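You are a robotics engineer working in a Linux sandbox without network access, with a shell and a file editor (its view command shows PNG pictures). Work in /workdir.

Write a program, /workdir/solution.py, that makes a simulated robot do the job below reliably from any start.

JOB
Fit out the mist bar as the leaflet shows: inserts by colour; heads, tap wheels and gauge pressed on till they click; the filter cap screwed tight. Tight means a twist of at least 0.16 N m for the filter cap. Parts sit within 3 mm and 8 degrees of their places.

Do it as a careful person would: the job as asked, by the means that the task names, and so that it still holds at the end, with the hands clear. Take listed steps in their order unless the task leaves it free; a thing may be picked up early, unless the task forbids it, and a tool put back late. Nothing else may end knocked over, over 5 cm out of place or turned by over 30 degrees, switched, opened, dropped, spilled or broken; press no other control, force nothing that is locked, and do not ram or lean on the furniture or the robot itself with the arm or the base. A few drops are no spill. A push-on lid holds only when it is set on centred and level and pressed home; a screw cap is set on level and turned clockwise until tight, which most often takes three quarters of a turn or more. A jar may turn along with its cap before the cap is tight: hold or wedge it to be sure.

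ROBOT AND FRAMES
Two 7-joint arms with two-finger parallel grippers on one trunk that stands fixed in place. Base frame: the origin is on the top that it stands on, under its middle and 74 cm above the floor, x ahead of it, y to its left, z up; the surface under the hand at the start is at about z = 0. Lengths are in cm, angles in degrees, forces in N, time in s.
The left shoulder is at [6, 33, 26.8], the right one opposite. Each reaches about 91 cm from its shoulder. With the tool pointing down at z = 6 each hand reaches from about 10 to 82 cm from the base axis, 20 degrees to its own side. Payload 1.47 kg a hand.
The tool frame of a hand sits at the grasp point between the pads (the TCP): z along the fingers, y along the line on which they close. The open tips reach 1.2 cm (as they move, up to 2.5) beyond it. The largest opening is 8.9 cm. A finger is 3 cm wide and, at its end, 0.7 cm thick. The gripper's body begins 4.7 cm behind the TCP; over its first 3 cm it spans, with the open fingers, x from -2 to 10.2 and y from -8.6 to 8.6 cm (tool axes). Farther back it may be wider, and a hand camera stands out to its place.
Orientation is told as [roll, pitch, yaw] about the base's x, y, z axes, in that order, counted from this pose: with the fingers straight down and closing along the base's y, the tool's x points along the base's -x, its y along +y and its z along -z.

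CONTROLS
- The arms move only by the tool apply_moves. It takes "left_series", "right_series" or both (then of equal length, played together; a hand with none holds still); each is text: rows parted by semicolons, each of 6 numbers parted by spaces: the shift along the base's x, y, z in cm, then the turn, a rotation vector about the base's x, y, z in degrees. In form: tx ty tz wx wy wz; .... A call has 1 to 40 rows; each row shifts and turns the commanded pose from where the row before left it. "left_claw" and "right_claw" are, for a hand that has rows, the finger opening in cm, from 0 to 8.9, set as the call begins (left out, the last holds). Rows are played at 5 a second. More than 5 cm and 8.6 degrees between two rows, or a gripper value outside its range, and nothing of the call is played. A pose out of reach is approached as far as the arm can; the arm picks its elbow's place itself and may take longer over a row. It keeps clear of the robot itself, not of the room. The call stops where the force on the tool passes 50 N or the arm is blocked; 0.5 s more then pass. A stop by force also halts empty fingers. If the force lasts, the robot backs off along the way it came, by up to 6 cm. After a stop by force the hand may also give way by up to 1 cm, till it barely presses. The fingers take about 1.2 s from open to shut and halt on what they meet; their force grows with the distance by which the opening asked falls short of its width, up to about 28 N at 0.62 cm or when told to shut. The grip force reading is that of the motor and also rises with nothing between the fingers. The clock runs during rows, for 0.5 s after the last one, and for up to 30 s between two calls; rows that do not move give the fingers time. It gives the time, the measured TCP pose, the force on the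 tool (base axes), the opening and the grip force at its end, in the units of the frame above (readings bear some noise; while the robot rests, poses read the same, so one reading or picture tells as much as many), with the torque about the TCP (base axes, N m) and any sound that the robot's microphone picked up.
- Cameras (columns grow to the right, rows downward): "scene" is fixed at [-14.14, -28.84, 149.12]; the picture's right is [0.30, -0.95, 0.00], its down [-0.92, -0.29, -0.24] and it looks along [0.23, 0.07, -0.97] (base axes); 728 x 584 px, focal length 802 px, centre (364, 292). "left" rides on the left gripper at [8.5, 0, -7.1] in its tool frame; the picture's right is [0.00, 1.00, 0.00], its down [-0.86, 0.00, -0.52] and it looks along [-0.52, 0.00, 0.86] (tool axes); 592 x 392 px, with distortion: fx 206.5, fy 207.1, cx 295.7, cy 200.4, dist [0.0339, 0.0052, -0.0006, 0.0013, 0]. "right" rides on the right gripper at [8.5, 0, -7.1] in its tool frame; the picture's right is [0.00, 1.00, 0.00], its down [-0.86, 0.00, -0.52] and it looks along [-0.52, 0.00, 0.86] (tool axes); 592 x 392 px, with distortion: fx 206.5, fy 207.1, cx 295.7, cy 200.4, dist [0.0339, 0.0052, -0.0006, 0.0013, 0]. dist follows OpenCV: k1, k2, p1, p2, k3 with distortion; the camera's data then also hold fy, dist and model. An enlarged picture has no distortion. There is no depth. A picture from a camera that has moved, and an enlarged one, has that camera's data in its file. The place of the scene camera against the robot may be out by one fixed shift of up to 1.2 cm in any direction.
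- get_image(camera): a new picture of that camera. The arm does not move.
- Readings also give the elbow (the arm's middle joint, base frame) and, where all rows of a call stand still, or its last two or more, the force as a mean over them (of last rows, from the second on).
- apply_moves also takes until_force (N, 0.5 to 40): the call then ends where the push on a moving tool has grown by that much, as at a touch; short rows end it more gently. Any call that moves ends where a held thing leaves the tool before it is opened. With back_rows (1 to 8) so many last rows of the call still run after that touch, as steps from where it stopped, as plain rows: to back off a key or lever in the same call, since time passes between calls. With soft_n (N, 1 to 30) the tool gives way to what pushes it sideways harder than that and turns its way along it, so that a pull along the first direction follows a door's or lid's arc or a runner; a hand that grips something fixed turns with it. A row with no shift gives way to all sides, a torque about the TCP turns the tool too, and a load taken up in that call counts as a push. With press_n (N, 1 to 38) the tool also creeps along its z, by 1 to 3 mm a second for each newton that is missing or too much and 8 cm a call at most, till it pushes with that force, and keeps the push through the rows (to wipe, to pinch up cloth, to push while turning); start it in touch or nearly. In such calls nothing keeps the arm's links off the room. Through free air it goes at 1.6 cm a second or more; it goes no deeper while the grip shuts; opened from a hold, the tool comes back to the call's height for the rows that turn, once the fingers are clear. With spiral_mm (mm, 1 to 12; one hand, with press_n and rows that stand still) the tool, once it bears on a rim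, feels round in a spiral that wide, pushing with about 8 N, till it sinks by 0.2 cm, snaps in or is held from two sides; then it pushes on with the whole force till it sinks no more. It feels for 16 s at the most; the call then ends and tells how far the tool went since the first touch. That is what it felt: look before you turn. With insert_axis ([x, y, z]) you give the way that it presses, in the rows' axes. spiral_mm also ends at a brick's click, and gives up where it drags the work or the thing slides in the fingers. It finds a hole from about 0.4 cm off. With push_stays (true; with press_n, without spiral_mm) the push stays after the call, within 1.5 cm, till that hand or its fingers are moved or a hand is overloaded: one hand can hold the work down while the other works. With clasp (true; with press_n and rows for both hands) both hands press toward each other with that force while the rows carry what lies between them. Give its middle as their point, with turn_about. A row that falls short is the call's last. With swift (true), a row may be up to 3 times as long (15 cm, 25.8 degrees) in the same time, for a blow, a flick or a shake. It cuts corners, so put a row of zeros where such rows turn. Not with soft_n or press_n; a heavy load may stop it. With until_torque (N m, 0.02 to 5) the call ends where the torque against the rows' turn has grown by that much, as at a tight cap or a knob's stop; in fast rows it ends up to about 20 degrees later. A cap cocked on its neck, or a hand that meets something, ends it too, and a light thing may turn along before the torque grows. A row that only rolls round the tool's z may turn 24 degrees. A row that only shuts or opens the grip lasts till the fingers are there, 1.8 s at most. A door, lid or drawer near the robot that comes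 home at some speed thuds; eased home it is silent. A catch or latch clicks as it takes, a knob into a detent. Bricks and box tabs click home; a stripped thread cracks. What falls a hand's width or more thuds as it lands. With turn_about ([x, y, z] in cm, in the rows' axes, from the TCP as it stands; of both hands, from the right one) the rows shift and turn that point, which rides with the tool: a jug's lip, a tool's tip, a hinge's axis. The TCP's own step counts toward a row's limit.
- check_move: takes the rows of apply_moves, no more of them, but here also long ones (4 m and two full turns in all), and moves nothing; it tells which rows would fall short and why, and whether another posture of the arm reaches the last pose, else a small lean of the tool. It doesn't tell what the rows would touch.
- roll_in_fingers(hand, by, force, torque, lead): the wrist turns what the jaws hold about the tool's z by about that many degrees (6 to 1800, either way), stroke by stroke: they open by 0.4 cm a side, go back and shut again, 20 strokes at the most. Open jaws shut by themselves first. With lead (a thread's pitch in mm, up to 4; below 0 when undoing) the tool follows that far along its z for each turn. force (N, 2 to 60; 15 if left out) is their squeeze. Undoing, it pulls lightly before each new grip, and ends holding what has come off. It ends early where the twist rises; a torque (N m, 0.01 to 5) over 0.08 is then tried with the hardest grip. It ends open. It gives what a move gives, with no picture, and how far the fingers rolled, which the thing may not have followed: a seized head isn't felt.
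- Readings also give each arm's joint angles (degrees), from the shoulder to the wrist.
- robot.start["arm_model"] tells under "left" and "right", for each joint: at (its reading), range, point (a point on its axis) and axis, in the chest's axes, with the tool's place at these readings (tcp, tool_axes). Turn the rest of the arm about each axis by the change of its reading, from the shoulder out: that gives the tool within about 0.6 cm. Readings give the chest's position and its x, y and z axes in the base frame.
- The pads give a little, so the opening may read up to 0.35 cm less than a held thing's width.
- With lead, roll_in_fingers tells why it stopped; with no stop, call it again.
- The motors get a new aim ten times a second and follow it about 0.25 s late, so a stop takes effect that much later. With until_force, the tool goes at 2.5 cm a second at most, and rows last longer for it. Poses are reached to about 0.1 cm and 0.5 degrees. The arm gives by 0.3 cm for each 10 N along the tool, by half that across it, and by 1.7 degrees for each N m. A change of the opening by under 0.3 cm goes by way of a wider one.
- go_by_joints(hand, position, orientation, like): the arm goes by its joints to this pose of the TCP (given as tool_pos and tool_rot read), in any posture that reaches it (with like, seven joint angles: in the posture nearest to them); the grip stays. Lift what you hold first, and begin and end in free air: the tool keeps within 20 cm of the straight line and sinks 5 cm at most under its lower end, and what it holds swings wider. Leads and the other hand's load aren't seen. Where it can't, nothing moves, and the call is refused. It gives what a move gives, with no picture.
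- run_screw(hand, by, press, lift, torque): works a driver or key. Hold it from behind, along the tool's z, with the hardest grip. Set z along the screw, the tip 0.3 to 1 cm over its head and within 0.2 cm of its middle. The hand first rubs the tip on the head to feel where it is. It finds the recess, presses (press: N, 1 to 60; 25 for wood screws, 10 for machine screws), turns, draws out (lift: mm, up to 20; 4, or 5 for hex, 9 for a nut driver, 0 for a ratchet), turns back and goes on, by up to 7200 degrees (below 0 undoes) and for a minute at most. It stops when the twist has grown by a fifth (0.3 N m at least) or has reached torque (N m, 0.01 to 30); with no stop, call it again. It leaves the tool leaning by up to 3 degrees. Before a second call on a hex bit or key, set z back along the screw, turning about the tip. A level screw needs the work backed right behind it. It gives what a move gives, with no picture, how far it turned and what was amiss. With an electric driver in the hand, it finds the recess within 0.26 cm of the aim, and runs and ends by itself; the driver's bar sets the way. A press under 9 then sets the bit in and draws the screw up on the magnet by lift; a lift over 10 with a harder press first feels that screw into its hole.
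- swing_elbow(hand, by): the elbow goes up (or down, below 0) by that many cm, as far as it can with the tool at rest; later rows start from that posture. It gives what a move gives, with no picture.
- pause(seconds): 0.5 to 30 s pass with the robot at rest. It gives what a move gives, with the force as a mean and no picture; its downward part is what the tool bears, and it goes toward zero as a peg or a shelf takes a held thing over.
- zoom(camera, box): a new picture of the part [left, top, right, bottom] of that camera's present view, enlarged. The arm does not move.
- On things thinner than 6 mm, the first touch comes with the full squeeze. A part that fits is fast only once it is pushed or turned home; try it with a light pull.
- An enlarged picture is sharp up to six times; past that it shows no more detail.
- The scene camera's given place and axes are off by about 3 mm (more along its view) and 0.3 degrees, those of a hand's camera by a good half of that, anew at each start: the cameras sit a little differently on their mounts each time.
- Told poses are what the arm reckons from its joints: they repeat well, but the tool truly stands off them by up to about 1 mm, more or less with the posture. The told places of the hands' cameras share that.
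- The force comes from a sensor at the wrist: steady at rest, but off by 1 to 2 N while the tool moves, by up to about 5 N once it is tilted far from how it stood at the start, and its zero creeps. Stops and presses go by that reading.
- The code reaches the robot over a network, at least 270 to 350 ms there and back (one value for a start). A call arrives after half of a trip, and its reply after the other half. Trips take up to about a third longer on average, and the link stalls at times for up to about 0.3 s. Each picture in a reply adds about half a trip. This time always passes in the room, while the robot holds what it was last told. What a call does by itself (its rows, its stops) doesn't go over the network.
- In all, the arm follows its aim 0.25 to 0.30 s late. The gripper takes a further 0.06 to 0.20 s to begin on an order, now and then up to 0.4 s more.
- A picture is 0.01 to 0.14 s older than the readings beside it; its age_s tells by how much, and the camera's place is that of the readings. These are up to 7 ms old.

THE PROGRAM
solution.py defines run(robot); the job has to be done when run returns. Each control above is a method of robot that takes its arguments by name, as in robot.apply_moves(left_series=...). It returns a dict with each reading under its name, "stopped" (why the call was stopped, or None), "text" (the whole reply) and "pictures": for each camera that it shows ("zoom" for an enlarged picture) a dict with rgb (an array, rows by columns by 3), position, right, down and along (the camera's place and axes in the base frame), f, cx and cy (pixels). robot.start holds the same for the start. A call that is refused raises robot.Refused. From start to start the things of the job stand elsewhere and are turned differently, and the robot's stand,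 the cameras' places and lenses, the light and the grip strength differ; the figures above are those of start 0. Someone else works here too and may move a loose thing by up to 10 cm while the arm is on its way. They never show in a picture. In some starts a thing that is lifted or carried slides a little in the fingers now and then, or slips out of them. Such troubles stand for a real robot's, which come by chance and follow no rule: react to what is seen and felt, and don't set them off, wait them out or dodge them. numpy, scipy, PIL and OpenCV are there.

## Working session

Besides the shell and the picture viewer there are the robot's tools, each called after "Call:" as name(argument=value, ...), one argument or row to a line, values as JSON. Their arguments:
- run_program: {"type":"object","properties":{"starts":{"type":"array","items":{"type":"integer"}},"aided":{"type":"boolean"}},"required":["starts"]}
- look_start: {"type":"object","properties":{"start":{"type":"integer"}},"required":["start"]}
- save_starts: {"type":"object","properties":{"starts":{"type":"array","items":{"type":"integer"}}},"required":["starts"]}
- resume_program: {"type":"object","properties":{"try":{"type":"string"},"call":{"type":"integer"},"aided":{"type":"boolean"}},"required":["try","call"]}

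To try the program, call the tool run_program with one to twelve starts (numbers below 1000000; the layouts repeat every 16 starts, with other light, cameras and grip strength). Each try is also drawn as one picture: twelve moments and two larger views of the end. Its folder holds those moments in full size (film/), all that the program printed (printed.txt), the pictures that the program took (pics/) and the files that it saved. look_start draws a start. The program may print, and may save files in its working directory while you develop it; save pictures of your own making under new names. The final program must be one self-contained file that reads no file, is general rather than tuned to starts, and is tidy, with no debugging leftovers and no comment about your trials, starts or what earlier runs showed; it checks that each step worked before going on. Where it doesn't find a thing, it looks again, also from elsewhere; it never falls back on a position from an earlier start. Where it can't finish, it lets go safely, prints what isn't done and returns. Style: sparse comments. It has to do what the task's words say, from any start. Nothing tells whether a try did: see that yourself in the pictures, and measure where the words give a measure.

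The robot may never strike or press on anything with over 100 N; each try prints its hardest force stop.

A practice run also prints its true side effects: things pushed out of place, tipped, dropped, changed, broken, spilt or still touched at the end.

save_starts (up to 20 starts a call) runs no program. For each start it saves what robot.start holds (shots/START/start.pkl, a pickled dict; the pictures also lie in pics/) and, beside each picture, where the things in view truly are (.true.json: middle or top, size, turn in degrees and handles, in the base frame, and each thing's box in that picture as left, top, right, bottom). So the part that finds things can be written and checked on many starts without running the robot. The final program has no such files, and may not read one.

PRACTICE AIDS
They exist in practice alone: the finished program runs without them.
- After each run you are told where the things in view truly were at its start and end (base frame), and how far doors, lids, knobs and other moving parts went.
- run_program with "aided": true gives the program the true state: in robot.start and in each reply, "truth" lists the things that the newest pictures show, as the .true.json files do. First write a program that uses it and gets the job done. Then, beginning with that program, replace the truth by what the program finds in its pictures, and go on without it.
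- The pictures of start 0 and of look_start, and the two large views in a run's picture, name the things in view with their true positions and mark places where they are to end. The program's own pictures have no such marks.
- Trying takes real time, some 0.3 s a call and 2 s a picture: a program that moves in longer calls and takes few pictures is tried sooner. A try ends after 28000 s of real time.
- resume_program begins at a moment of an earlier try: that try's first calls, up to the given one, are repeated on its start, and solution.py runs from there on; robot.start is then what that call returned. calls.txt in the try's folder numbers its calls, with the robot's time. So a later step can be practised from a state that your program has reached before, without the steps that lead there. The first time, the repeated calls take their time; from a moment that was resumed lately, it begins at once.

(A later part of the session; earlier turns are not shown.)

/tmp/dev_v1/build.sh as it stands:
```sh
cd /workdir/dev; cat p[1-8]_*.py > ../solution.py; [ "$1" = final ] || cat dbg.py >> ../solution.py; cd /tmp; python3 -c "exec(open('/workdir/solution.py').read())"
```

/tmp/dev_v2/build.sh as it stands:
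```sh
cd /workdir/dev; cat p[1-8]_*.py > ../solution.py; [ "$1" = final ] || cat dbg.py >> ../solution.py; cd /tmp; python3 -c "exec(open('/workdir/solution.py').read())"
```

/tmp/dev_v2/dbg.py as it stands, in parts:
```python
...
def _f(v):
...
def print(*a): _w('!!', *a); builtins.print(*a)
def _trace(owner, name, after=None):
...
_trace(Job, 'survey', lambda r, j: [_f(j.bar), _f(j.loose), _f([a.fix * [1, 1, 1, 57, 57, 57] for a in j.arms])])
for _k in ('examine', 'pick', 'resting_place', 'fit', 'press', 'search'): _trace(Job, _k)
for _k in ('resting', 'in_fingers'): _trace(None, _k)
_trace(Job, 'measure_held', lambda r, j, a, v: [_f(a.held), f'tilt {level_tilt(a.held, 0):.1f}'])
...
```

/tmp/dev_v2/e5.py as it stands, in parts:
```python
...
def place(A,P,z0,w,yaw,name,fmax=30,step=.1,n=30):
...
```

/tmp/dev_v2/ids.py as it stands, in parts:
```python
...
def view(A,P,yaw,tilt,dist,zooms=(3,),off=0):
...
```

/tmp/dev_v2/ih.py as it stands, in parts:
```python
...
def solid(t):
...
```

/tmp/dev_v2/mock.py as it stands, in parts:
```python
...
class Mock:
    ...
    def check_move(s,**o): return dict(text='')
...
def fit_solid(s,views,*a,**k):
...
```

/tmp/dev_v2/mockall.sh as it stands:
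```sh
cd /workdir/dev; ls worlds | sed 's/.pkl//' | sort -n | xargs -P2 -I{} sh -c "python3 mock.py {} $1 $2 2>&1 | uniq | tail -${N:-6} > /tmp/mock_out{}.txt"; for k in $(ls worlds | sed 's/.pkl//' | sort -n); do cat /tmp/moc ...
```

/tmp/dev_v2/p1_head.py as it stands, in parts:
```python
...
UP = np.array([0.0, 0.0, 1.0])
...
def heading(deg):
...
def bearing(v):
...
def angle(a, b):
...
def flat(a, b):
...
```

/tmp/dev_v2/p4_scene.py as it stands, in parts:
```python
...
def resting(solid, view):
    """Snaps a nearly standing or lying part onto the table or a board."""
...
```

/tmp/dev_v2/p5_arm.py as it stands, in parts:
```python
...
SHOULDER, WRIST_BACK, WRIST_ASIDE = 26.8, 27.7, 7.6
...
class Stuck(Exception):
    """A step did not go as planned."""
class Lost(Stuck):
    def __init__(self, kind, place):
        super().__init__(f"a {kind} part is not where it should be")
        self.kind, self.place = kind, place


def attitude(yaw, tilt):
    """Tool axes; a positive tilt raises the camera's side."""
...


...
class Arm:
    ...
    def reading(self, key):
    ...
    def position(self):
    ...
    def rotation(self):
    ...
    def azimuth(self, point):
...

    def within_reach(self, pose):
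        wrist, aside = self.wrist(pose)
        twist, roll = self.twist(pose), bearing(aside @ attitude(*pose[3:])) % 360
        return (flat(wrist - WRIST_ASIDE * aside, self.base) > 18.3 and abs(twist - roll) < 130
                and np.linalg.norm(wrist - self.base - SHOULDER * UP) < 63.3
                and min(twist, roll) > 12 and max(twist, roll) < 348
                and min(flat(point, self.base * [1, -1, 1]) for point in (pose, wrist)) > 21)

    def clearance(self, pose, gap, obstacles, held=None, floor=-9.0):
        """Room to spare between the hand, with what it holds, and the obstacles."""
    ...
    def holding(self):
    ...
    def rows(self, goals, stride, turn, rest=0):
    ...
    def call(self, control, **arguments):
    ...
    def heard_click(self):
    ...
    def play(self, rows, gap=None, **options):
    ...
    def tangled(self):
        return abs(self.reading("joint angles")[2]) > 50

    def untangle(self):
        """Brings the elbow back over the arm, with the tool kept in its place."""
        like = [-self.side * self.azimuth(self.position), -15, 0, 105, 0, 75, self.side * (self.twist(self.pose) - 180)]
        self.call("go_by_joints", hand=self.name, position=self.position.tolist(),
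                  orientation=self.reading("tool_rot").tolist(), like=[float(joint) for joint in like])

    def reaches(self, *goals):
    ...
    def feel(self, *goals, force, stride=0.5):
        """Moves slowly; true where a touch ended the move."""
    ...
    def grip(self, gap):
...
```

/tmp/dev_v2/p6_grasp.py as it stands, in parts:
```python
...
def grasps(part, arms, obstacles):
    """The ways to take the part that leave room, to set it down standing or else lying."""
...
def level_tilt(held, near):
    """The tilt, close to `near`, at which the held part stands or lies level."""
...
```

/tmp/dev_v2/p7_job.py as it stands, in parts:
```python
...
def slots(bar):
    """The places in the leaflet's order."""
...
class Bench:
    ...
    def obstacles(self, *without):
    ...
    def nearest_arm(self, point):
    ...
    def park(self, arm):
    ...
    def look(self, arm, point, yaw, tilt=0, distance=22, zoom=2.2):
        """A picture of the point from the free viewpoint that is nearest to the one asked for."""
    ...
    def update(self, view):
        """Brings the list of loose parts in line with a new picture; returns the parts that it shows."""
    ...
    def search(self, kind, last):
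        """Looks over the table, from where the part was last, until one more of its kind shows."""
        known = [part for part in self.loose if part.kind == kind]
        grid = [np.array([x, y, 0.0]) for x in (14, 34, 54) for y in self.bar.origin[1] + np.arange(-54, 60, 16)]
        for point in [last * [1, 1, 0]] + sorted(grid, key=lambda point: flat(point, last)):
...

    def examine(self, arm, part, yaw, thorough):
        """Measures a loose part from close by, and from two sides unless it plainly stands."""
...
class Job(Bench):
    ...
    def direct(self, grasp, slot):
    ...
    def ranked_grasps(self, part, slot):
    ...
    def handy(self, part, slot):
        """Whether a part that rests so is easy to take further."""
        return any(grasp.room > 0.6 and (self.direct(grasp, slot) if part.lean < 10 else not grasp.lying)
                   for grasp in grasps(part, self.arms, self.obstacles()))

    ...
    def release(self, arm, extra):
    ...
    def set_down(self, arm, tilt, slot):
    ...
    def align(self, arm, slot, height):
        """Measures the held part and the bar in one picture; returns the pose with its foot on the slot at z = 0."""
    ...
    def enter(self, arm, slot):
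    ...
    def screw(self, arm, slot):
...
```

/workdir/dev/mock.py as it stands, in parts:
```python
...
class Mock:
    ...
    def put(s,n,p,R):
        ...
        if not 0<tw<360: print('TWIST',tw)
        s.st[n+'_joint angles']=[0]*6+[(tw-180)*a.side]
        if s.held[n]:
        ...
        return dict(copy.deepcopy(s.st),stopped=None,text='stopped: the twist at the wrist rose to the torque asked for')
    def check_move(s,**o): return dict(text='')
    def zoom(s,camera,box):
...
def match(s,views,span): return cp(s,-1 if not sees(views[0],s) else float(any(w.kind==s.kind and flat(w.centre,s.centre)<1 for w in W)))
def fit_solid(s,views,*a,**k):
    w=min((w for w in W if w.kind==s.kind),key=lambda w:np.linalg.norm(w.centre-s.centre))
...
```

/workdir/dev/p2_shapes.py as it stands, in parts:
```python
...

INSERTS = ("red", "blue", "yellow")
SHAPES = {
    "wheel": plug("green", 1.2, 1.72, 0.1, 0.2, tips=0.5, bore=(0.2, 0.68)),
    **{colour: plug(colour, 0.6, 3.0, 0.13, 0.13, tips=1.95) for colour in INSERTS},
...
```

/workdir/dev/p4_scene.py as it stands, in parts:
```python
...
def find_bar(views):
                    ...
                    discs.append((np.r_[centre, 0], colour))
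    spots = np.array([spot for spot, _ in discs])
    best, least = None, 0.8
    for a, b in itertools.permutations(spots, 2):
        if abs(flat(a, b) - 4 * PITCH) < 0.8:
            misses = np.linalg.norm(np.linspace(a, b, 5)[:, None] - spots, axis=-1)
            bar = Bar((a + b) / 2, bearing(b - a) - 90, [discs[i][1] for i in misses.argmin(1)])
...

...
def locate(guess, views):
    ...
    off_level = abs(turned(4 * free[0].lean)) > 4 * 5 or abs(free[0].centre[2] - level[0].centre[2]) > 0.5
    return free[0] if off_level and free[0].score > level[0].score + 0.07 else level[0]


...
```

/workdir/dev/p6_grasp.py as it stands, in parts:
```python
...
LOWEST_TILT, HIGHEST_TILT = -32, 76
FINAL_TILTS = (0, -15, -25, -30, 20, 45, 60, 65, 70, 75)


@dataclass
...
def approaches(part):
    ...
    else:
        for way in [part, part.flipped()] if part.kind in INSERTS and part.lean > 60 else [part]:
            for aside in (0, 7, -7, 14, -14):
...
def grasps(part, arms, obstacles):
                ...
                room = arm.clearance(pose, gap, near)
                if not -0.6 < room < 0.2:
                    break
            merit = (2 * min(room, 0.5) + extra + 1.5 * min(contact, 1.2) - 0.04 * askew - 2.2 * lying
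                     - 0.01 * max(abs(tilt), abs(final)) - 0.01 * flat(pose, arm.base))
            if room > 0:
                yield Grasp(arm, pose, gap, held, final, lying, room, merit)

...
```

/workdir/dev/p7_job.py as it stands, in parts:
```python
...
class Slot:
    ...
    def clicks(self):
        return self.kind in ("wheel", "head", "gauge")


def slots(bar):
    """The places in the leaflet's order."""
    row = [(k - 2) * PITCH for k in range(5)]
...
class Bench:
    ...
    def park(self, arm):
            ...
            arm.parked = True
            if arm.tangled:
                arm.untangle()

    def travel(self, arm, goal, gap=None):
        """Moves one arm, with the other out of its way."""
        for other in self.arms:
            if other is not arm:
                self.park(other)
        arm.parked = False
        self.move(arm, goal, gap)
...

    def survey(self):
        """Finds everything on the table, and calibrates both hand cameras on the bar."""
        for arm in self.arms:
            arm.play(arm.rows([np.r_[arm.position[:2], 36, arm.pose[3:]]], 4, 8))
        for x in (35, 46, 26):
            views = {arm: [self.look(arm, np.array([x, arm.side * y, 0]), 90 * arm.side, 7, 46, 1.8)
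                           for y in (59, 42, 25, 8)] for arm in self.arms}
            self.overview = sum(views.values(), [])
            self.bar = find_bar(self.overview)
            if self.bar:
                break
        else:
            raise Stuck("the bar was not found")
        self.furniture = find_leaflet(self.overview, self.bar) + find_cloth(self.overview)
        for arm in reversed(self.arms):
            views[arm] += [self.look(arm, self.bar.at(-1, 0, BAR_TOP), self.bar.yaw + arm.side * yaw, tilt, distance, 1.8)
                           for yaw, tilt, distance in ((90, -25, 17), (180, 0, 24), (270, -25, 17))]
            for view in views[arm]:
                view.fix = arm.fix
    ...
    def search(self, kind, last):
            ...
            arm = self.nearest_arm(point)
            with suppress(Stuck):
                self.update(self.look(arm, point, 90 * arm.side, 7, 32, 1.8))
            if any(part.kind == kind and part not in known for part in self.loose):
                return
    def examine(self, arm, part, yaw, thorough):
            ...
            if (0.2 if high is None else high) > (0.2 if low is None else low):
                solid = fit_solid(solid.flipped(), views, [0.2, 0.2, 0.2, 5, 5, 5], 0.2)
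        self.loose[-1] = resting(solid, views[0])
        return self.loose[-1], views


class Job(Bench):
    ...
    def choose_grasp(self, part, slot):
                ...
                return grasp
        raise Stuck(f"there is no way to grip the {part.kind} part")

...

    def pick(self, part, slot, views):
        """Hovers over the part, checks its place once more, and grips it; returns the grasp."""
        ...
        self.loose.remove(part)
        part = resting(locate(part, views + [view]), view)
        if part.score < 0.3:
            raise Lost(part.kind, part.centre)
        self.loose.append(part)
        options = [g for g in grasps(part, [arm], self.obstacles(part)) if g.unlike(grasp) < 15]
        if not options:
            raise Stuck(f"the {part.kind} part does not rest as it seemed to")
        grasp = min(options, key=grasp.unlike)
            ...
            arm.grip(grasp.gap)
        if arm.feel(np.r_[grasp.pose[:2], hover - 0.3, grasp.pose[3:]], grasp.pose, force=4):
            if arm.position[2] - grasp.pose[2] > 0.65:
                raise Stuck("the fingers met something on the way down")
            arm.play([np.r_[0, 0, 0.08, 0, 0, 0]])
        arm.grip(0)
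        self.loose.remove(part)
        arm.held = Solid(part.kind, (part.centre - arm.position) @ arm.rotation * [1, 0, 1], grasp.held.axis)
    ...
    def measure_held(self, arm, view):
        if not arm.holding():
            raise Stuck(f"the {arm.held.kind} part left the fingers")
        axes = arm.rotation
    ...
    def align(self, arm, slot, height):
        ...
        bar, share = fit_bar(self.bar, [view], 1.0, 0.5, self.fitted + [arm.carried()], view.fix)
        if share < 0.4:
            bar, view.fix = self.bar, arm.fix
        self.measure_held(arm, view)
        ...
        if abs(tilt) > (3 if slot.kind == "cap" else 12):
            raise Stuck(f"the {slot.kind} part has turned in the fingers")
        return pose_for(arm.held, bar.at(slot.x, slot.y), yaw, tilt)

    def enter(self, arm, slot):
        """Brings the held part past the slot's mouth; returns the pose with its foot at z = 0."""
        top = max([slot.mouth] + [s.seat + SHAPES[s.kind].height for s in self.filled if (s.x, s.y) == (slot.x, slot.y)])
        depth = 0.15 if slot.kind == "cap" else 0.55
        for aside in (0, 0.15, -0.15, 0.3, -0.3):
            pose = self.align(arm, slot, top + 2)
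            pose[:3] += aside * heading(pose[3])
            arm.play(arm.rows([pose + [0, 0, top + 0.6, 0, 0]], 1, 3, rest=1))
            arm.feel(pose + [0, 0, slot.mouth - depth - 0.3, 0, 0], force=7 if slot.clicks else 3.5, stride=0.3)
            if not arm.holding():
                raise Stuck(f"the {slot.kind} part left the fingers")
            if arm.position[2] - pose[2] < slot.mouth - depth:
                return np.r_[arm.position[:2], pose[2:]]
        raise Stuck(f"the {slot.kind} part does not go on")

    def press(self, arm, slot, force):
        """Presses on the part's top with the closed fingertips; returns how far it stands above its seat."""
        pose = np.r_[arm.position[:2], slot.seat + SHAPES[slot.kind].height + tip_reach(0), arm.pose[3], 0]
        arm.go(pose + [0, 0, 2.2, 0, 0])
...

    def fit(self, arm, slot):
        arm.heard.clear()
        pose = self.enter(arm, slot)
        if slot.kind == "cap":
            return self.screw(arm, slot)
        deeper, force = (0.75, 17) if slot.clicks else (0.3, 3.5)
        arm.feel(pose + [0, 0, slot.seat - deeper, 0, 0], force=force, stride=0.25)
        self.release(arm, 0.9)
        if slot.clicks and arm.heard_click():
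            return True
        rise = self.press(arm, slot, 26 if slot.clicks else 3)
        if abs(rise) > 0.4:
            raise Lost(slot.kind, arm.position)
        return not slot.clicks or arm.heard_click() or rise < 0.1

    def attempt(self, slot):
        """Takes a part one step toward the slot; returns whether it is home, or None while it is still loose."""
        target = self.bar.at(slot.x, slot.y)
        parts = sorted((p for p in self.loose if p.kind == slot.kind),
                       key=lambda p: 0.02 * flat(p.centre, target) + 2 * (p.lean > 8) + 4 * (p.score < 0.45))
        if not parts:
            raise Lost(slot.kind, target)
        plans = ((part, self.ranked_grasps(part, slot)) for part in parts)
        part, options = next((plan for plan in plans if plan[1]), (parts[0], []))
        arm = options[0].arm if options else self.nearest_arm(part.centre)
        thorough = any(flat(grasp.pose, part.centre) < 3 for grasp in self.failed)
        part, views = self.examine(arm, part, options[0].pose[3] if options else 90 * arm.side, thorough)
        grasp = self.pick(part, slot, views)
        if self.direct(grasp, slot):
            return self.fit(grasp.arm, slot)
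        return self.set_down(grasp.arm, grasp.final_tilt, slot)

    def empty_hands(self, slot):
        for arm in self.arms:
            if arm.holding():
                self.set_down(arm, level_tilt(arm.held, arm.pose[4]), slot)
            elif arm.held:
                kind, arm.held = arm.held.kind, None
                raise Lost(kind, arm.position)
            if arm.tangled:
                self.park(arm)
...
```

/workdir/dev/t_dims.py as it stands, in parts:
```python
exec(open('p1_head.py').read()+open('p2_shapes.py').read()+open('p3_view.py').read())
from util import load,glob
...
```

View /tmp/m.png

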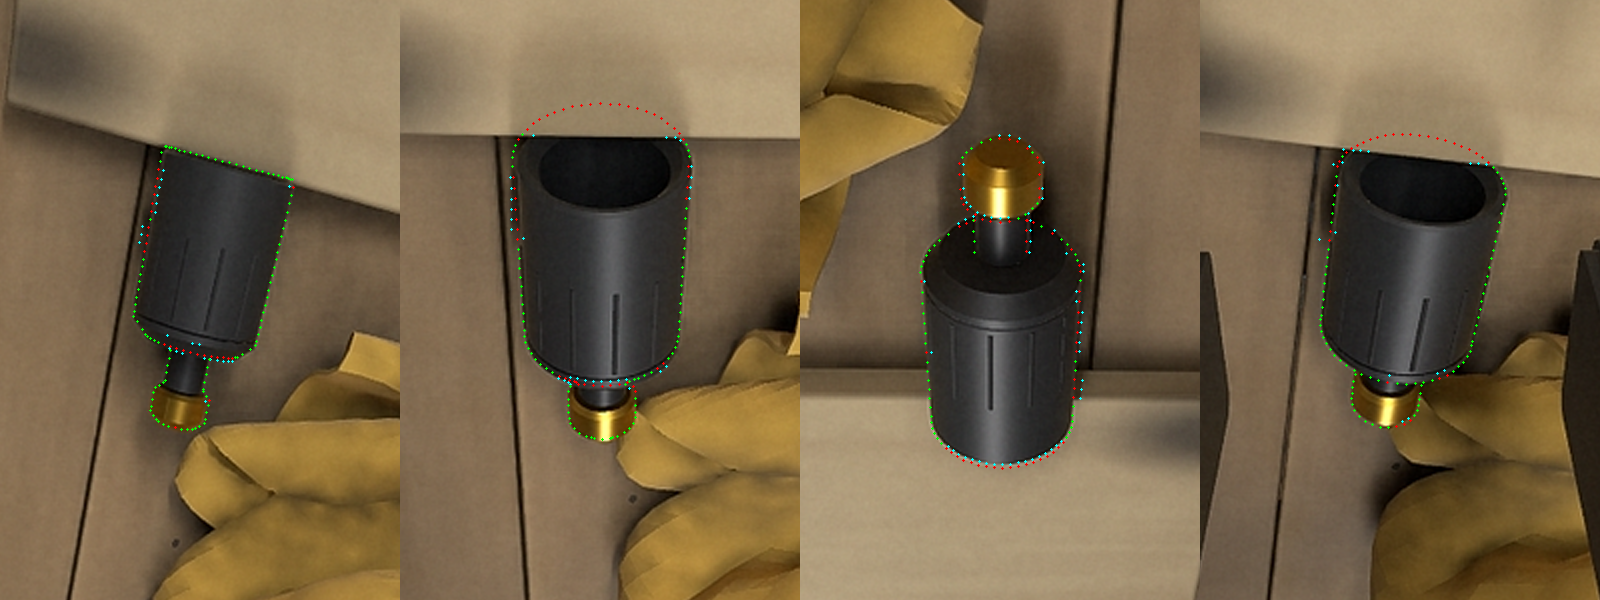

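```bash
cd /workdir/dev && python3 - <<'E'
import re
def sub(f, a, b, n=1):
    s=open(f).read(); assert s.count(a)>=1, (f,a); open(f,'w').write(s.replace(a,b) if n==0 else s.replace(a,b,n))

sub('p2_shapes.py','INSERTS = ("red", "blue", "yellow")\n','INSERTS = ("red", "blue", "yellow")\nREVERSIBLE = INSERTS + ("screen",)\n')

sub('p4_scene.py','''    return free[0] if off_level and free[0].score > level[0].score + 0.07 else level[0]
''','''    best = free[0] if off_level and free[0].score > level[0].score + 0.07 else level[0]
    if guess.kind in REVERSIBLE and best.lean > 120 or guess.shape.bore and angle(best.axis, guess.axis) > 120:
        return best.flipped()
    return best
''')

sub('p5_arm.py','''        return abs(self.reading("joint angles")[2]) > 50

    def untangle(self):
        """Brings the elbow back over the arm, with the tool kept in its place."""
        like = [-self.side * self.azimuth(self.position), -15, 0, 105, 0, 75, self.side * (self.twist(self.pose) - 180)]
        self.call("go_by_joints", hand=self.name, position=self.position.tolist(),
                  orientation=self.reading("tool_rot").tolist(), like=[float(joint) for joint in like])
''','''        """Whether the elbow has swung out to one side, which brings the joints near their limits."""
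        return abs((self.reading("elbow") - self.base) @ heading(self.azimuth(self.position) + 90)) > 17
''')
sub('p5_arm.py','''    def within_reach(self, pose):
        wrist, aside = self.wrist(pose)
        twist, roll = self.twist(pose), bearing(aside @ attitude(*pose[3:])) % 360
        return (flat(wrist - WRIST_ASIDE * aside, self.base) > 18.3 and abs(twist - roll) < 130
                and np.linalg.norm(wrist - self.base - SHOULDER * UP) < 63.3
''','''    def stretch(self, pose):
        return np.linalg.norm(self.wrist(pose)[0] - self.base - SHOULDER * UP)

    def within_reach(self, pose):
        wrist, aside = self.wrist(pose)
        twist, roll = self.twist(pose), bearing(aside @ attitude(*pose[3:])) % 360
        return (flat(wrist - WRIST_ASIDE * aside, self.base) > 18.3 and abs(twist - roll) < 130
                and np.linalg.norm(wrist - self.base - SHOULDER * UP) < 63.3
''')
sub('p5_arm.py','''        super().__init__(f"a {kind} part is not where it should be")''','''        super().__init__(f"the {named(kind)} is not where it should be")''')
sub('p5_arm.py','''def attitude(yaw, tilt):''','''def named(kind):
    return f"{kind} insert" if kind in INSERTS else kind


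def attitude(yaw, tilt):''')

sub('p6_grasp.py','part.kind in INSERTS and part.lean > 60','part.kind in REVERSIBLE and part.lean > 60')
sub('p6_grasp.py','''                if not -0.6 < room < 0.2:
                    break
            merit = (2 * min(room, 0.5) + extra + 1.5 * min(contact, 1.2) - 0.04 * askew - 2.2 * lying
                     - 0.01 * max(abs(tilt), abs(final)) - 0.01 * flat(pose, arm.base))
            if room > 0:
''','''                if not -0.9 < room < 0.2:
                    break
            merit = (2 * min(room, 0.5) - 3 * (room < 0) + extra + 1.5 * min(contact, 1.2) - 0.04 * askew
                     - 2.2 * lying - 0.01 * max(abs(tilt), abs(final)) - 0.01 * flat(pose, arm.base)
                     - max(CRAMPED - arm.stretch(pose), 0))
            if room > -0.35:
''')
sub('p6_grasp.py','''FINAL_TILTS = (0, -15, -25, -30, 20, 45, 60, 65, 70, 75)
''','''FINAL_TILTS = (0, -15, -25, -30, 20, 45, 60, 65, 70, 75)
CRAMPED = 16  # with the wrist nearer to the shoulder than this, the elbow has to swing out
''')

f='p7_job.py'
sub(f,'''        return self.kind in ("wheel", "head", "gauge")
''','''        return self.kind in ("wheel", "head", "gauge")

    def shares_place(self, other):
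        return (self.x, self.y) == (other.x, other.y)
''')
sub(f,'''            if arm.tangled:
                arm.untangle()

    def travel(self, arm, goal, gap=None):
        """Moves one arm, with the other out of its way."""
        for other in self.arms:
            if other is not arm:
                self.park(other)
''','''            if arm.tangled:
                arm.call("swing_elbow", hand=arm.name, by=30)

    def travel(self, arm, goal, gap=None):
        """Moves one arm, with the other out of its way."""
        for other in self.arms:
            if other is not arm or arm.tangled:
                self.park(other)
''')
sub(f,'''    def survey(self):
        """Finds everything on the table, and calibrates both hand cameras on the bar."""
        for arm in self.arms:
            arm.play(arm.rows([np.r_[arm.position[:2], 36, arm.pose[3:]]], 4, 8))
        for x in (35, 46, 26):
            views = {arm: [self.look(arm, np.array([x, arm.side * y, 0]), 90 * arm.side, 7, 46, 1.8)
                           for y in (59, 42, 25, 8)] for arm in self.arms}
            self.overview = sum(views.values(), [])
            self.bar = find_bar(self.overview)
            if self.bar:
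                break
        else:
            raise Stuck("the bar was not found")
        self.furniture = find_leaflet(self.overview, self.bar) + find_cloth(self.overview)
        for arm in reversed(self.arms):
            views[arm] += [self.look(arm, self.bar.at(-1, 0, BAR_TOP), self.bar.yaw + arm.side * yaw, tilt, distance, 1.8)
                           for yaw, tilt, distance in ((90, -25, 17), (180, 0, 24), (270, -25, 17))]
''','''    def wide_looks(self, arm, requests):
        """Pictures for those of the (point, yaw, tilt, distance) that can be taken."""
        views = []
        for request in requests:
            with suppress(Stuck):
                views.append(self.look(arm, *request, zoom=1.8))
        return views

    def survey(self):
        """Finds everything on the table, and calibrates both hand cameras on the bar."""
        for arm in self.arms:
            arm.play(arm.rows([np.r_[arm.position[:2], 36, arm.pose[3:]]], 4, 8))
        for x in (35, 46, 26):
            views = {arm: self.wide_looks(arm, [(np.array([x, arm.side * y, 0]), 90 * arm.side, 7, 46)
                                                for y in (59, 42, 25, 8)]) for arm in self.arms}
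            self.overview = sum(views.values(), [])
            bar = find_bar(self.overview)
            if bar:
                break
        else:
            raise Stuck("the bar was not found")
        self.bar, self.furniture = bar, find_leaflet(self.overview, bar) + find_cloth(self.overview)
        for arm in reversed(self.arms):
            views[arm] += self.wide_looks(arm, [(bar.at(-1, 0, BAR_TOP), bar.yaw + arm.side * yaw, *rest)
                                                for yaw, *rest in ((90, -25, 17), (180, 0, 24), (270, -25, 17))])
''')
sub(f,'''            with suppress(Stuck):
                self.update(self.look(arm, point, 90 * arm.side, 7, 32, 1.8))
''','''            for view in self.wide_looks(arm, [(point, 90 * arm.side, 7, 32)]):
                self.update(view)
''')
sub(f,'''                solid = fit_solid(solid.flipped(), views, [0.2, 0.2, 0.2, 5, 5, 5], 0.2)
        self.loose[-1] = resting(solid, views[0])
        return self.loose[-1], views
''','''                solid = locate(solid.flipped(), views)
        self.loose[-1] = solid
        return solid, views
''')
sub(f,'''raise Stuck(f"there is no way to grip the {part.kind} part")''','''raise Stuck(f"there is no way to grip the {named(part.kind)}")''')
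sub(f,'''        part = resting(locate(part, views + [view]), view)
        if part.score < 0.3:
            raise Lost(part.kind, part.centre)
''','''        part = locate(part, views + [view])
        if fit_solid(part, [view], [0.2, 0.2, 0.001, 0.01, 0.01, 0.01], 0.2).score < 0.3:
            raise Lost(part.kind, part.centre)
''')
sub(f,'''            raise Stuck(f"the {part.kind} part does not rest as it seemed to")''','''            raise Stuck(f"the {named(part.kind)} does not rest as it seemed to")''')
sub(f,'''        if arm.feel(np.r_[grasp.pose[:2], hover - 0.3, grasp.pose[3:]], grasp.pose, force=4):
            if arm.position[2] - grasp.pose[2] > 0.65:
                raise Stuck("the fingers met something on the way down")
            arm.play([np.r_[0, 0, 0.08, 0, 0, 0]])
        arm.grip(0)
''','''        touched = arm.feel(np.r_[grasp.pose[:2], hover - 0.3, grasp.pose[3:]], grasp.pose, force=4)
        short = np.linalg.norm(arm.position - grasp.pose[:3])
        if short > min(0.65, part.shape.radius / 2):
            if touched and part.lean > 60 and short < LEVELS[1]:
                self.rake(arm, part)
            raise Stuck(f"the fingers did not get down around the {named(part.kind)}")
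        if touched:
            arm.play([np.r_[0, 0, 0.08, 0, 0, 0]])
        arm.grip(0)
''')
sub(f,'''    def pick(self, part, slot, views):''','''    def rake(self, arm, part):
        """One finger has landed on a board's edge: draws the part away from that side."""
        pose, across, unloaded = arm.pose, arm.rotation[:, 1], arm.reading("moment")
        arm.play([np.r_[0, 0, -0.3, 0, 0, 0]] + [np.zeros(6)] * 3)
        away = -across * np.sign(np.cross(UP, arm.reading("moment") - unloaded) @ across)
        arm.play([np.r_[0, 0, 0.4, 0, 0, 0]])
        goal = pose + np.r_[(arm.gap / 2 + 1.4) * away + 0.1 * UP, 0, 0]
        if arm.clearance(goal, arm.gap, self.obstacles(part)) > 0:
            arm.feel(goal, force=5)
            part.centre = part.centre + (arm.position - pose[:3]) * [1, 1, 0] - 0.8 * away

    def pick(self, part, slot, views):''')
sub(f,'''raise Stuck(f"the {arm.held.kind} part left the fingers")''','''raise Stuck(f"the {named(arm.held.kind)} left the fingers")''')
sub(f,'''        if share < 0.4:
            bar, view.fix''','''        if share < 0.15 and slot.kind != "cap":  # the cap hides most of the marks
            raise Lost("bar", bar.origin)
        if share < 0.4:
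            bar, view.fix''')
sub(f,'''raise Stuck(f"the {slot.kind} part has turned in the fingers")''','''raise Stuck(f"the {named(slot.kind)} has turned in the fingers")''')
s=open(f).read()
a=s.index('    def enter(self'); b=s.index('    def press(self')
s=s[:a]+'''    def enter(self, arm, slot):
        """Brings the held part past the slot's mouth; returns the pose with its foot at z = 0."""
        top = max([slot.mouth] + [s.seat + SHAPES[s.kind].height for s in self.filled if s.shares_place(slot)])
        inside = slot.mouth - (0.15 if slot.kind == "cap" else 0.55)
        for aside in (0, 0, 0.15, -0.15):
            pose = self.align(arm, slot, top + 2)
            pose[:3] += aside * heading(pose[3])
            arm.play(arm.rows([pose + [0, 0, top + 0.6, 0, 0]], 1, 3, rest=1))
            arm.feel(pose + [0, 0, inside - 0.3, 0, 0], force=7 if slot.clicks else 3.5, stride=0.3)
            if inside < arm.position[2] - pose[2] < top + 0.35 and slot.kind != "cap" and arm.holding():
                arm.play([np.zeros(6)] * 3, press_n=12 if slot.clicks else 5, spiral_mm=4)
            if not arm.holding():
                raise Stuck(f"the {named(slot.kind)} left the fingers")
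            if arm.position[2] - pose[2] < inside:
                return np.r_[arm.position[:2], pose[2:]]
        raise Stuck(f"the {named(slot.kind)} does not go on")

'''+s[b:]
a=s.index('    def fit(self')
s=s[:a]+'''    def fit(self, arm, slot):
        """Puts the held part on; returns whether it is home."""
        arm.heard.clear()
        pose = self.enter(arm, slot)
        if slot.kind == "cap":
            return self.screw(arm, slot)
        deeper, force, leeway = (0.75, 17, 0.6) if slot.clicks else (0.3, 3.5, 0.35)
        if not arm.heard_click():
            arm.feel(pose + [0, 0, slot.seat - deeper, 0, 0], force=force, stride=0.25)
        clicked = slot.clicks and arm.heard_click()
        if not clicked and arm.position[2] - pose[2] > slot.seat + leeway:
            raise Stuck(f"the {named(slot.kind)} does not go down to its seat")
        self.release(arm, 0.9)
        if clicked:
            return True
        rise = self.press(arm, slot, 26 if slot.clicks else 3)
        if abs(rise) > 0.4:
            raise Lost(slot.kind, arm.position)
        return not slot.clicks or arm.heard_click() or rise < 0.1

    def attempt(self, slot):
        """Takes a part one step toward the slot; returns whether it is home, or None while it is still loose."""
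        target = self.bar.at(slot.x, slot.y)
        parts = sorted((p for p in self.loose if p.kind == slot.kind),
                       key=lambda p: 0.02 * flat(p.centre, target) + 2 * (p.lean > 8) + 4 * (p.score < 0.45))
        if not parts:
            raise Lost(slot.kind, target)
        neighbours = [p for p in self.loose if p not in parts and p.distance(parts[0].centre) < 5]
        plans = ((part, self.ranked_grasps(part, slot)) for part in parts + neighbours)
        part, options = next((plan for plan in plans if plan[1]), (parts[0], []))
        arm = options[0].arm if options else self.nearest_arm(part.centre)
        thorough = any(flat(grasp.pose, part.centre) < 3 for grasp in self.failed)
        part, views = self.examine(arm, part, options[0].pose[3] if options else 90 * arm.side, thorough)
        grasp = self.pick(part, slot, views)
        if part.kind == slot.kind and self.direct(grasp, slot):
            return self.fit(grasp.arm, slot)
        return self.set_down(grasp.arm, grasp.final_tilt, slot)

    def empty_hands(self, slot):
        for arm in self.arms:
            if arm.holding():
                self.set_down(arm, level_tilt(arm.held, arm.pose[4]), slot)
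            elif arm.held:
                kind, arm.held = arm.held.kind, None
                raise Lost(kind, arm.position)

    def fill(self, slot):
        """Keeps at the slot, taking up each mishap; returns whether its part is home."""
        missing = []
        for _ in range(12):
            try:
                self.empty_hands(slot)
                while missing:
                    lost = missing.pop()
                    self.survey() if lost.kind == "bar" else self.search(lost.kind, lost.place)
                home = self.attempt(slot)
                if home is not None:
                    self.filled.append(slot)
                    return home
            except Stuck as trouble:
                print(trouble)
                missing += [trouble] * isinstance(trouble, Lost)
        return False

    def withdraw(self, slot):
        """Puts down whatever is still held, and takes both hands away."""
        with suppress(Stuck):
            self.empty_hands(slot)
        for arm in self.arms:
            with suppress(Stuck):
                self.park(arm)


def run(robot):
    job = Job(robot)
    try:
        job.survey()
    except Stuck as trouble:
        print(f"Nothing is done: {trouble}")
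        return
    places, done = slots(job.bar), []
    for slot in 2 * places:
        beneath = [other for other in places[:places.index(slot)] if other.shares_place(slot)]
        if slot not in job.filled and all(other in done for other in beneath) and job.fill(slot):
            done.append(slot)
    job.withdraw(places[-1])
    for slot in places:
        if slot not in done:
            print(f"Not done: the {named(slot.kind)} {slot.y + 2 * PITCH:.1f} cm along the bar from the first socket")
'''
open(f,'w').write(s)
sub('dbg.py',"for _k in ('resting', 'in_fingers'): _trace(None, _k)","_trace(None, 'locate', lambda r, g, v: [_f(g), len(v), '->', _f(r)])\n_trace(None, 'in_fingers', lambda r, g, *a: [_f(g), '->', _f(r)])")
sub('dbg.py',"'press', 'search'","'press', 'search', 'rake'")
sub('mock.py',"    def check_move(s,**o)","    def swing_elbow(s,**o): return dict(copy.deepcopy(s.st),stopped=None,text='')\n    def check_move(s,**o)")
sub('mock.py',"        s.st[n+'_joint angles']=","        s.st[n+'_elbow']=list(a.base+50*UP); s.st[n+'_joint angles']=")
sub('mock.py',"def fit_solid(s,views","locate=lambda s,v:fit_solid(s,v)\ndef fit_solid(s,views")
sub('p4_scene.py','''    spots = np.array([spot for spot, _ in discs])
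    best, least = None, 0.8
    for a, b in itertools.permutations(spots, 2):
        if abs(flat(a, b) - 4 * PITCH) < 0.8:
            misses = np.linalg.norm(np.linspace(a, b, 5)[:, None] - spots, axis=-1)''','''    centres = np.array([centre for centre, _ in discs])
    best, least = None, 0.8
    for a, b in itertools.permutations(centres, 2):
        if abs(flat(a, b) - 4 * PITCH) < 0.8:
            misses = np.linalg.norm(np.linspace(a, b, 5)[:, None] - centres, axis=-1)''')
E
sh build.sh; cat t_det.py; python3 - <<'E'
import re,glob,numpy as np
# elbow offsets are not logged; joint 3 statistics instead
for r in sorted(glob.glob('/workdir/runs/013_*')):
    J=np.array([eval(m[1]) for l in open(r+'/log.txt') for m in [re.search(r' j(\[.*?\])',l)] if m])
    print(r[-6:], np.percentile(abs(J[:,2]),[50,75,90,97,100]))
E
```

```text
from lib import *
import sys,time,re
NAMES={'tap wheel':'wheel','mist head':'head','pressure gauge':'gauge','filter screen':'screen','filter cap':'cap'}
def kind(t): return NAMES.get(t['name'],t['name'].split()[0])
KIT={"wheel": 5, "red": 2, "blue": 2, "yellow": 1, "head": 5, "gauge": 1, "screen": 1, "cap": 1}
def scene(run,idx=(0,1,2,3,6,7,8,9)):
    A=views(run); V=[A[i] for i in idx]
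    bar=find_bar(V); bar,q=fit_bar(bar,V,1.0,.6)
    global FIX; FIX=[]
    for half in (A[:6],A[6:]):
        fix=np.zeros(6)
        for v in half: v.fix=fix
        bar,q=fit_bar(bar,half,1.0,.6,fix=fix); FIX.append((bar.origin[:2].round(2).tolist(),round(float(bar.yaw),2),round(float(q),2),(fix*[1,1,1,57,57,57]).round(2).tolist()))
    F=bar.blocks()+find_leaflet(V,bar)+find_cloth(V)+[pillar(np.array([6,s*33,0.]),r,h) for s in (1,-1) for r,h in ((6.5,1),(5,25))]
    for v in A: v.fixtures=F
    return A,V,bar,F
if __name__=='__main__':
  for run in sys.argv[1:]:
    t0=time.time(); k=int(run.split('start')[1])%16
    A,V,bar,F=scene(run); t1=time.time()
    P=find_parts(V,SHAPES); T=[t for t in truth(k) if 'bar' not in t['name']]
    print(run,FIX if os.environ.get('V') else '',round(time.time()-t1,1),end='')
    out=[];lo=1;err=0
    for kd in KIT:
        Q=[p for p in P if p.kind==kd]
        if len(Q)<KIT[kd]: out.append(f'MISSING {kd}')
        for i,p in enumerate(Q):
            t=min([t for t in T if kind(t)==kd],key=lambda t:flat(t['centre'],p.centre),default=None); d=flat(t['centre'],p.centre) if t else 99
            if d<2 and i<KIT[kd]:
                lo=min(lo,p.score); err=max(err,d)
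                if abs(t['tilt']-p.lean)>20 or abs(t['centre'][2]-p.centre[2])>.6 or p.score<.5: out.append(f'({kd} {p.centre.round(1)} lean {p.lean:.0f}/{t["tilt"]} z{t["centre"][2]} {p.score:.2f})')
            elif i>=KIT[kd] or p.score<.6: out.append(f'{"extra" if i>=KIT[kd] else "?"} {kd} {p.centre.round(0)} l{p.lean:.0f} {p.score:.2f}')
    print(f'   low {lo:.2f} err {err:.2f}','; '.join(out))
    ims=[]
    for v in V:
        c=np.einsum('khw,kc->hwc',v.tones,np.array([[0,255,0],[0,0,255],[255,0,0],[0,255,255],[255,0,255],[255,255,255]],'f4')).clip(0,255)
        ims.append((c*(1-.6*v.masked[...,None])*.8+.25*v.rgb[...,::-1]).clip(0,255).astype('u1'))
    mont(ims,4,460,305)
start0 [ 35.    79.    89.   110.39 144.  ]
start1 [ 66.    85.    93.    94.87 102.  ]
start2 [ 24.    43.25  74.    85.79 106.  ]
start3 [ 57.5  87.  103.5 114.1 128. ]
start4 [ 32.    42.    63.    93.17 151.  ]
start6 [ 39.    68.25  92.   101.   158.  ]
```

```bash
cd /workdir/dev && python3 - <<'E'
def sub(f, a, b):
    s=open(f).read(); assert s.count(a)==1, (f,a); open(f,'w').write(s.replace(a,b))
f='p7_job.py'
sub(f,'''        missing = []
        for _ in range(12):
            try:
                self.empty_hands(slot)
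                while missing:
                    lost = missing.pop()
                    self.survey() if lost.kind == "bar" else self.search(lost.kind, lost.place)
                home = self.attempt(slot)
                if home is not None:
                    self.filled.append(slot)
                    return home
            except Stuck as trouble:
                print(trouble)
                missing += [trouble] * isinstance(trouble, Lost)
        return False
''','''        missing = []
        for _ in range(12):
            try:
                self.empty_hands(slot)
                while missing:
                    self.search(*missing.pop())
                home = self.attempt(slot)
                if home is not None:
                    self.filled.append(slot)
                    return home
            except Lost as lost:
                print(lost)
                missing.append((lost.kind, lost.place))
            except Stuck as trouble:
                print(trouble)
        return False
''')
sub(f,'''        known = [part for part in self.loose if part.kind == kind]
''','''        if kind == "bar":
            self.survey()
            return
        known = [part for part in self.loose if part.kind == kind]
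''')
E
sh build.sh; timeout 560 sh mockall.sh
```

```text
(no output)
```

```bash
cd /workdir/dev && timeout 560 python3 t_det.py 010_start0 010_start1 010_start2 010_start3 010_start4 010_start5 010_start6 010_start7 2>&1 | cut -c1-330
```

```text
010_start0  8.7   low 0.62 err 0.33 extra screen [10. 27.  2.] l90 0.39
010_start1  6.0   low 0.64 err 0.37 
010_start2  6.6   low 0.65 err 0.27 (head [21.9  2.1  3.3] lean 0/0 z2.7 0.71)
010_start3  6.8   low 0.64 err 0.36 (head [24.3  4.5  1.9] lean 1/0 z2.7 0.69)
010_start4  7.5   low 0.59 err 0.14 
010_start5  9.5   low 0.56 err 0.26 (wheel [32.9 41.9  1.3] lean 90/0 z0.9 0.75)
010_start6  7.1   low 0.63 err 0.22 (wheel [46.8 31.8  1.4] lean 1/28 z1.3 0.76)
010_start7  7.4   low 0.65 err 0.22 (wheel [21.9 45.4  1.2] lean 1/26 z1.3 0.84)
```

```bash
cd /workdir/dev && pkill -f mock.py; for k in 0 1 2 3 4 5 6 7; do ls -la --time-style=full-iso /tmp/mock_out$k.txt | cut -c24-70; cat /tmp/mock_out$k.txt | cut -c1-200; done; grep -c . /tmp/mock[0-7].txt; grep '!!' /tmp/mock0.txt | sort | uniq -c
```

```text
t 190 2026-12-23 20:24:43.464810792 +0000 /tmp/
Not done: the yellow insert 8.8 cm along the bar from the first socket
Not done: the head 8.8 cm along the bar from the first socket
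layout 0: fitted 16 calls 632 pics 159 clock 1040 cpu 96
t 383 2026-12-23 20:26:20.656814344 +0000 /tmp/
Not done: the wheel 8.8 cm along the bar from the first socket
Not done: the wheel 13.2 cm along the bar from the first socket
Not done: the wheel 17.6 cm along the bar from the first socket
Not done: the blue insert 13.2 cm along the bar from the first socket
Not done: the head 13.2 cm along the bar from the first socket
layout 1: fitted 13 calls 1394 pics 349 clock 2104 cpu 193
t 376 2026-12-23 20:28:31.252819117 +0000 /tmp/
Not done: the wheel 0.0 cm along the bar from the first socket
Not done: the wheel 4.4 cm along the bar from the first socket
Not done: the wheel 8.8 cm along the bar from the first socket
Not done: the wheel 13.2 cm along the bar from the first socket
Not done: the wheel 17.6 cm along the bar from the first socket
layout 2: fitted 13 calls 1726 pics 431 clock 2564 cpu 227
t 383 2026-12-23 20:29:45.080821816 +0000 /tmp/
Not done: the wheel 8.8 cm along the bar from the first socket
Not done: the wheel 13.2 cm along the bar from the first socket
Not done: the wheel 17.6 cm along the bar from the first socket
Not done: the yellow insert 8.8 cm along the bar from the first socket
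Not done: the head 8.8 cm along the bar from the first socket
layout 3: fitted 12 calls 1653 pics 413 clock 2436 cpu 204
t 189 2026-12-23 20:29:30.504821283 +0000 /tmp/
Not done: the blue insert 13.2 cm along the bar from the first socket
Not done: the head 13.2 cm along the bar from the first socket
layout 4: fitted 16 calls 564 pics 142 clock 931 cpu 59
t 320 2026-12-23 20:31:41.616826075 +0000 /tmp/
Not done: the wheel 13.2 cm along the bar from the first socket
Not done: the wheel 17.6 cm along the bar from the first socket
Not done: the yellow insert 8.8 cm along the bar from the first socket
Not done: the head 8.8 cm along the bar from the first socket
layout 5: fitted 14 calls 1103 pics 275 clock 1671 cpu 131
t 122 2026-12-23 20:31:36.460825887 +0000 /tmp/
Not done: the gauge 22.6 cm along the bar from the first socket
layout 6: fitted 17 calls 644 pics 160 clock 1067 cpu 111
t 0 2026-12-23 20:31:36.472825887 +0000 /tmp/mo
/tmp/mock0.txt:877
/tmp/mock1.txt:1962
/tmp/mock2.txt:2435
/tmp/mock3.txt:2332
/tmp/mock4.txt:784
/tmp/mock5.txt:1550
/tmp/mock6.txt:894
/tmp/mock7.txt:496
      1 !! Not done: the head 8.8 cm along the bar from the first socket
      1 !! Not done: the yellow insert 8.8 cm along the bar from the first socket
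      1 !! layout 0: fitted 16 calls 632 pics 159 clock 1040 cpu 96
```

```bash
cd /workdir/dev && pkill -f mock.py; sed -n 28,62p /tmp/mock2.txt | cut -c1-220
```

```text
  #28 43.8 L [43.28 4.73 14.60 89.43 -25.00] F[0.0, 0.0, 0.0] g8.89 j[0, 0, 0, 0, 0]  
  #29 pic
  #30 46.6 L [37.84 3.11 19.78 179.43 0.00] F[0.0, 0.0, 0.0] g8.89 j[0, 0, 0, 0, 0]  
  #31 pic
  #32 49.4 L [43.34 1.50 14.60 269.43 -25.00] F[0.0, 0.0, 0.0] g8.89 j[0, 0, 0, 0, 0]  
  #33 pic
survey <bar [44.31 3.10] -0.57> [<wheel [17.21 46.19 0.86] l0.0 h-39 s0.90> <wheel [29.42 57.65 0.86] l0.0 h-179 s0.90> <wheel [22.37 26.45 0.86] l0.0 h2 s0.90> <wheel [36.45 40.04 1.76] l0.0 h-27 s0.90> <wheel [37.05 47
  #34 52.8 L [21.47 27.90 16.63 120.00 -15.00] F[0.0, 0.0, 0.0] g8.89 j[0, 0, 0, 0, 0]  
  #35 pic
examine  L <wheel [22.37 26.45 0.86] l0.0 h2 s0.90> 120.00 False -> [<wheel [22.37 26.45 0.86] l0.0 h2 s0.90> []]
  #36 check True
  #37 55.0 L [22.09 26.95 5.72 120.00 -15.00] F[0.0, 0.0, 0.0] g4.00 j[0, 0, 0, 0, 0] {'left_claw': 4.000000682050028} 
  #38 pic
  #39 58.0 L [22.09 26.95 2.98 120.00 -15.00] F[0.0, 0.0, 0.0] g4.00 j[0, 0, 0, 0, 0] {'until_force': 4} 
  #40 59.5 L [22.09 26.95 2.98 120.00 -15.00] F[0.0, 0.0, 0.0] g2.30 j[0, 0, 0, 0, 0] {'left_claw': 0.0} 
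pick  <wheel [22.37 26.45 0.86] l0.0 h2 s0.90> <wheel y-8.8> [] -> <left [22.09 26.95 2.98 120.00 -15.00] gap4.0 fin-15 room2.54 held[1.10 0.00 1.90]>
  #41 check True
resting_place  L -15 <wheel y-8.8> -> [23.20 23.99 2.98 121.44 -15.00]
  #42 61.8 L [23.20 23.99 5.08 121.44 -15.00] F[0.0, 0.0, 0.0] g2.30 j[0, 0, 0, 0, 0]  
  #43 pic
in_fingers <wheel [23.50 23.50 2.96] l0.0 h-136 s0.00> -> <wheel [23.50 23.50 2.96] l0.0 h3 s0.90>
measure_held <wheel [1.10 0.00 1.90] l165.0 h-180 s0.90> tilt -15.0
  #44 65.8 L [23.20 23.99 2.98 121.44 -15.00] F[0.0, 0.0, 0.0] g2.30 j[0, 0, 0, 0, 0] {'until_force': 2.5} 
  #45 67.7 L [23.20 23.99 2.98 121.44 -15.00] F[0.0, 0.0, 0.0] g3.70 j[0, 0, 0, 0, 0] {'left_claw': 3.6999999999999997} 
  #46 70.0 L [24.92 29.04 15.65 75.00 0.00] F[0.0, 0.0, 0.0] g3.70 j[0, 0, 0, 0, 0]  
  #47 pic
examine  L <wheel [23.50 23.50 0.86] l0.0 h3 s1.00> 105.00 False -> [<wheel [23.50 23.50 0.86] l0.0 h0 s0.90> []]
  #48 check True
  #49 72.4 L [23.35 24.05 5.72 105.00 -15.00] F[0.0, 0.0, 0.0] g4.00 j[0, 0, 0, 0, 0] {'left_claw': 4.000000029924262} 
  #50 pic
  #51 75.4 L [23.35 24.05 2.98 105.00 -15.00] F[0.0, 0.0, 0.0] g4.00 j[0, 0, 0, 0, 0] {'until_force': 4} 
  #52 76.9 L [23.35 24.05 2.98 105.00 -15.00] F[0.0, 0.0, 0.0] g2.30 j[0, 0, 0, 0, 0] {'left_claw': 0.0} 
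pick  <wheel [23.50 23.50 0.86] l0.0 h0 s0.90> <wheel y-8.8> [] -> <left [23.35 24.05 2.98 105.00 -15.00] gap4.0 fin-15 room2.54 held[1.10 0.00 1.90]>
  #53 check True
resting_place  L -15 <wheel y-8.8> -> [23.49 24.07 2.98 91.44 -15.00]
```

```bash
cd /workdir/dev && python3 - <<'E'
def sub(f, a, b):
    s=open(f).read(); assert s.count(a)==1, (f,a); open(f,'w').write(s.replace(a,b))
f='p7_job.py'
sub(f,'''        return any(grasp.room > 0.6 and (self.direct(grasp, slot) if part.lean < 10 else not grasp.lying)
                   for grasp in grasps(part, self.arms, self.obstacles()))''','''        return any(grasp.room > 0.6 and grasp.arm.stretch(grasp.pose) > CRAMPED + 1
                   and (self.direct(grasp, slot) if part.lean < 10 else not grasp.lying)
                   for grasp in grasps(part, self.arms, self.obstacles()))''')
E
sh build.sh; timeout 570 sh mockall.sh; grep -c resting_place /tmp/mock[0-7].txt
```

```text
/tmp/mock0.txt:7
/tmp/mock1.txt:5
/tmp/mock2.txt:5
/tmp/mock3.txt:6
/tmp/mock4.txt:5
/tmp/mock5.txt:3
/tmp/mock6.txt:5
/tmp/mock7.txt:7
```

```bash
cd /workdir/dev; pgrep -fa mock.py; cat /tmp/mock_out[0-7].txt | cut -c1-200; ls -la --time-style=full-iso /tmp/mock_out?.txt | cut -c24-70; top -bn1 | head -12
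```

```text
layout 0: fitted 18 calls 376 pics 95 clock 691 cpu 158
layout 1: fitted 18 calls 344 pics 85 clock 632 cpu 132
layout 2: fitted 18 calls 336 pics 83 clock 609 cpu 142
layout 3: fitted 18 calls 365 pics 92 clock 672 cpu 147
layout 4: fitted 18 calls 347 pics 89 clock 650 cpu 80
layout 5: fitted 18 calls 321 pics 77 clock 604 cpu 105
layout 6: fitted 18 calls 344 pics 85 clock 630 cpu 124
t 56 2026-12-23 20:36:49.716837336 +0000 /tmp/m
t 56 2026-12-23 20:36:23.692836385 +0000 /tmp/m
t 56 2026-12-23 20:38:46.340841598 +0000 /tmp/m
t 56 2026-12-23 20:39:17.088842722 +0000 /tmp/m
t 55 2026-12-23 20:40:06.968844545 +0000 /tmp/m
t 56 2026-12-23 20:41:02.336846569 +0000 /tmp/m
t 56 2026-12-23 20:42:11.736849105 +0000 /tmp/m
t  0 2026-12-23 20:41:02.348846569 +0000 /tmp/m
top - 20:43:48 up  5:17,  0 users,  load average: 1.13, 1.63, 1.36
Tasks: 78 total, 1 running, 77 sleep, 0 d-sleep, 0 stopped, 0 zombie
%Cpu(s):  0.0 us,  0.0 sy,  0.0 ni, 97.6 id,  2.4 wa,  0.0 hi,  0.0 si,  0.0 st 
MiB Mem :   3984.7 total,   3532.5 free,    341.0 used,    336.5 buff/cache     
MiB Swap:      0.0 total,      0.0 free,      0.0 used.   3643.7 avail Mem 

  PID USER      PR  NI    VIRT    RES    SHR S  %CPU  %MEM     TIME+ COMMAND
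 5293 root      20   0       0      0      0 I   5.0   0.0   0:00.07 kworker/0+
    1 root      10 -10   65352  13444   9956 S   0.0   0.3   0:48.65 process_a+
    2 root      20   0       0      0      0 S   0.0   0.0   0:00.00 kthreadd
    3 root      20   0       0      0      0 S   0.0   0.0   0:00.00 pool_work+
    4 root       0 -20       0      0      0 I   0.0   0.0   0:00.00 kworker/R+
```

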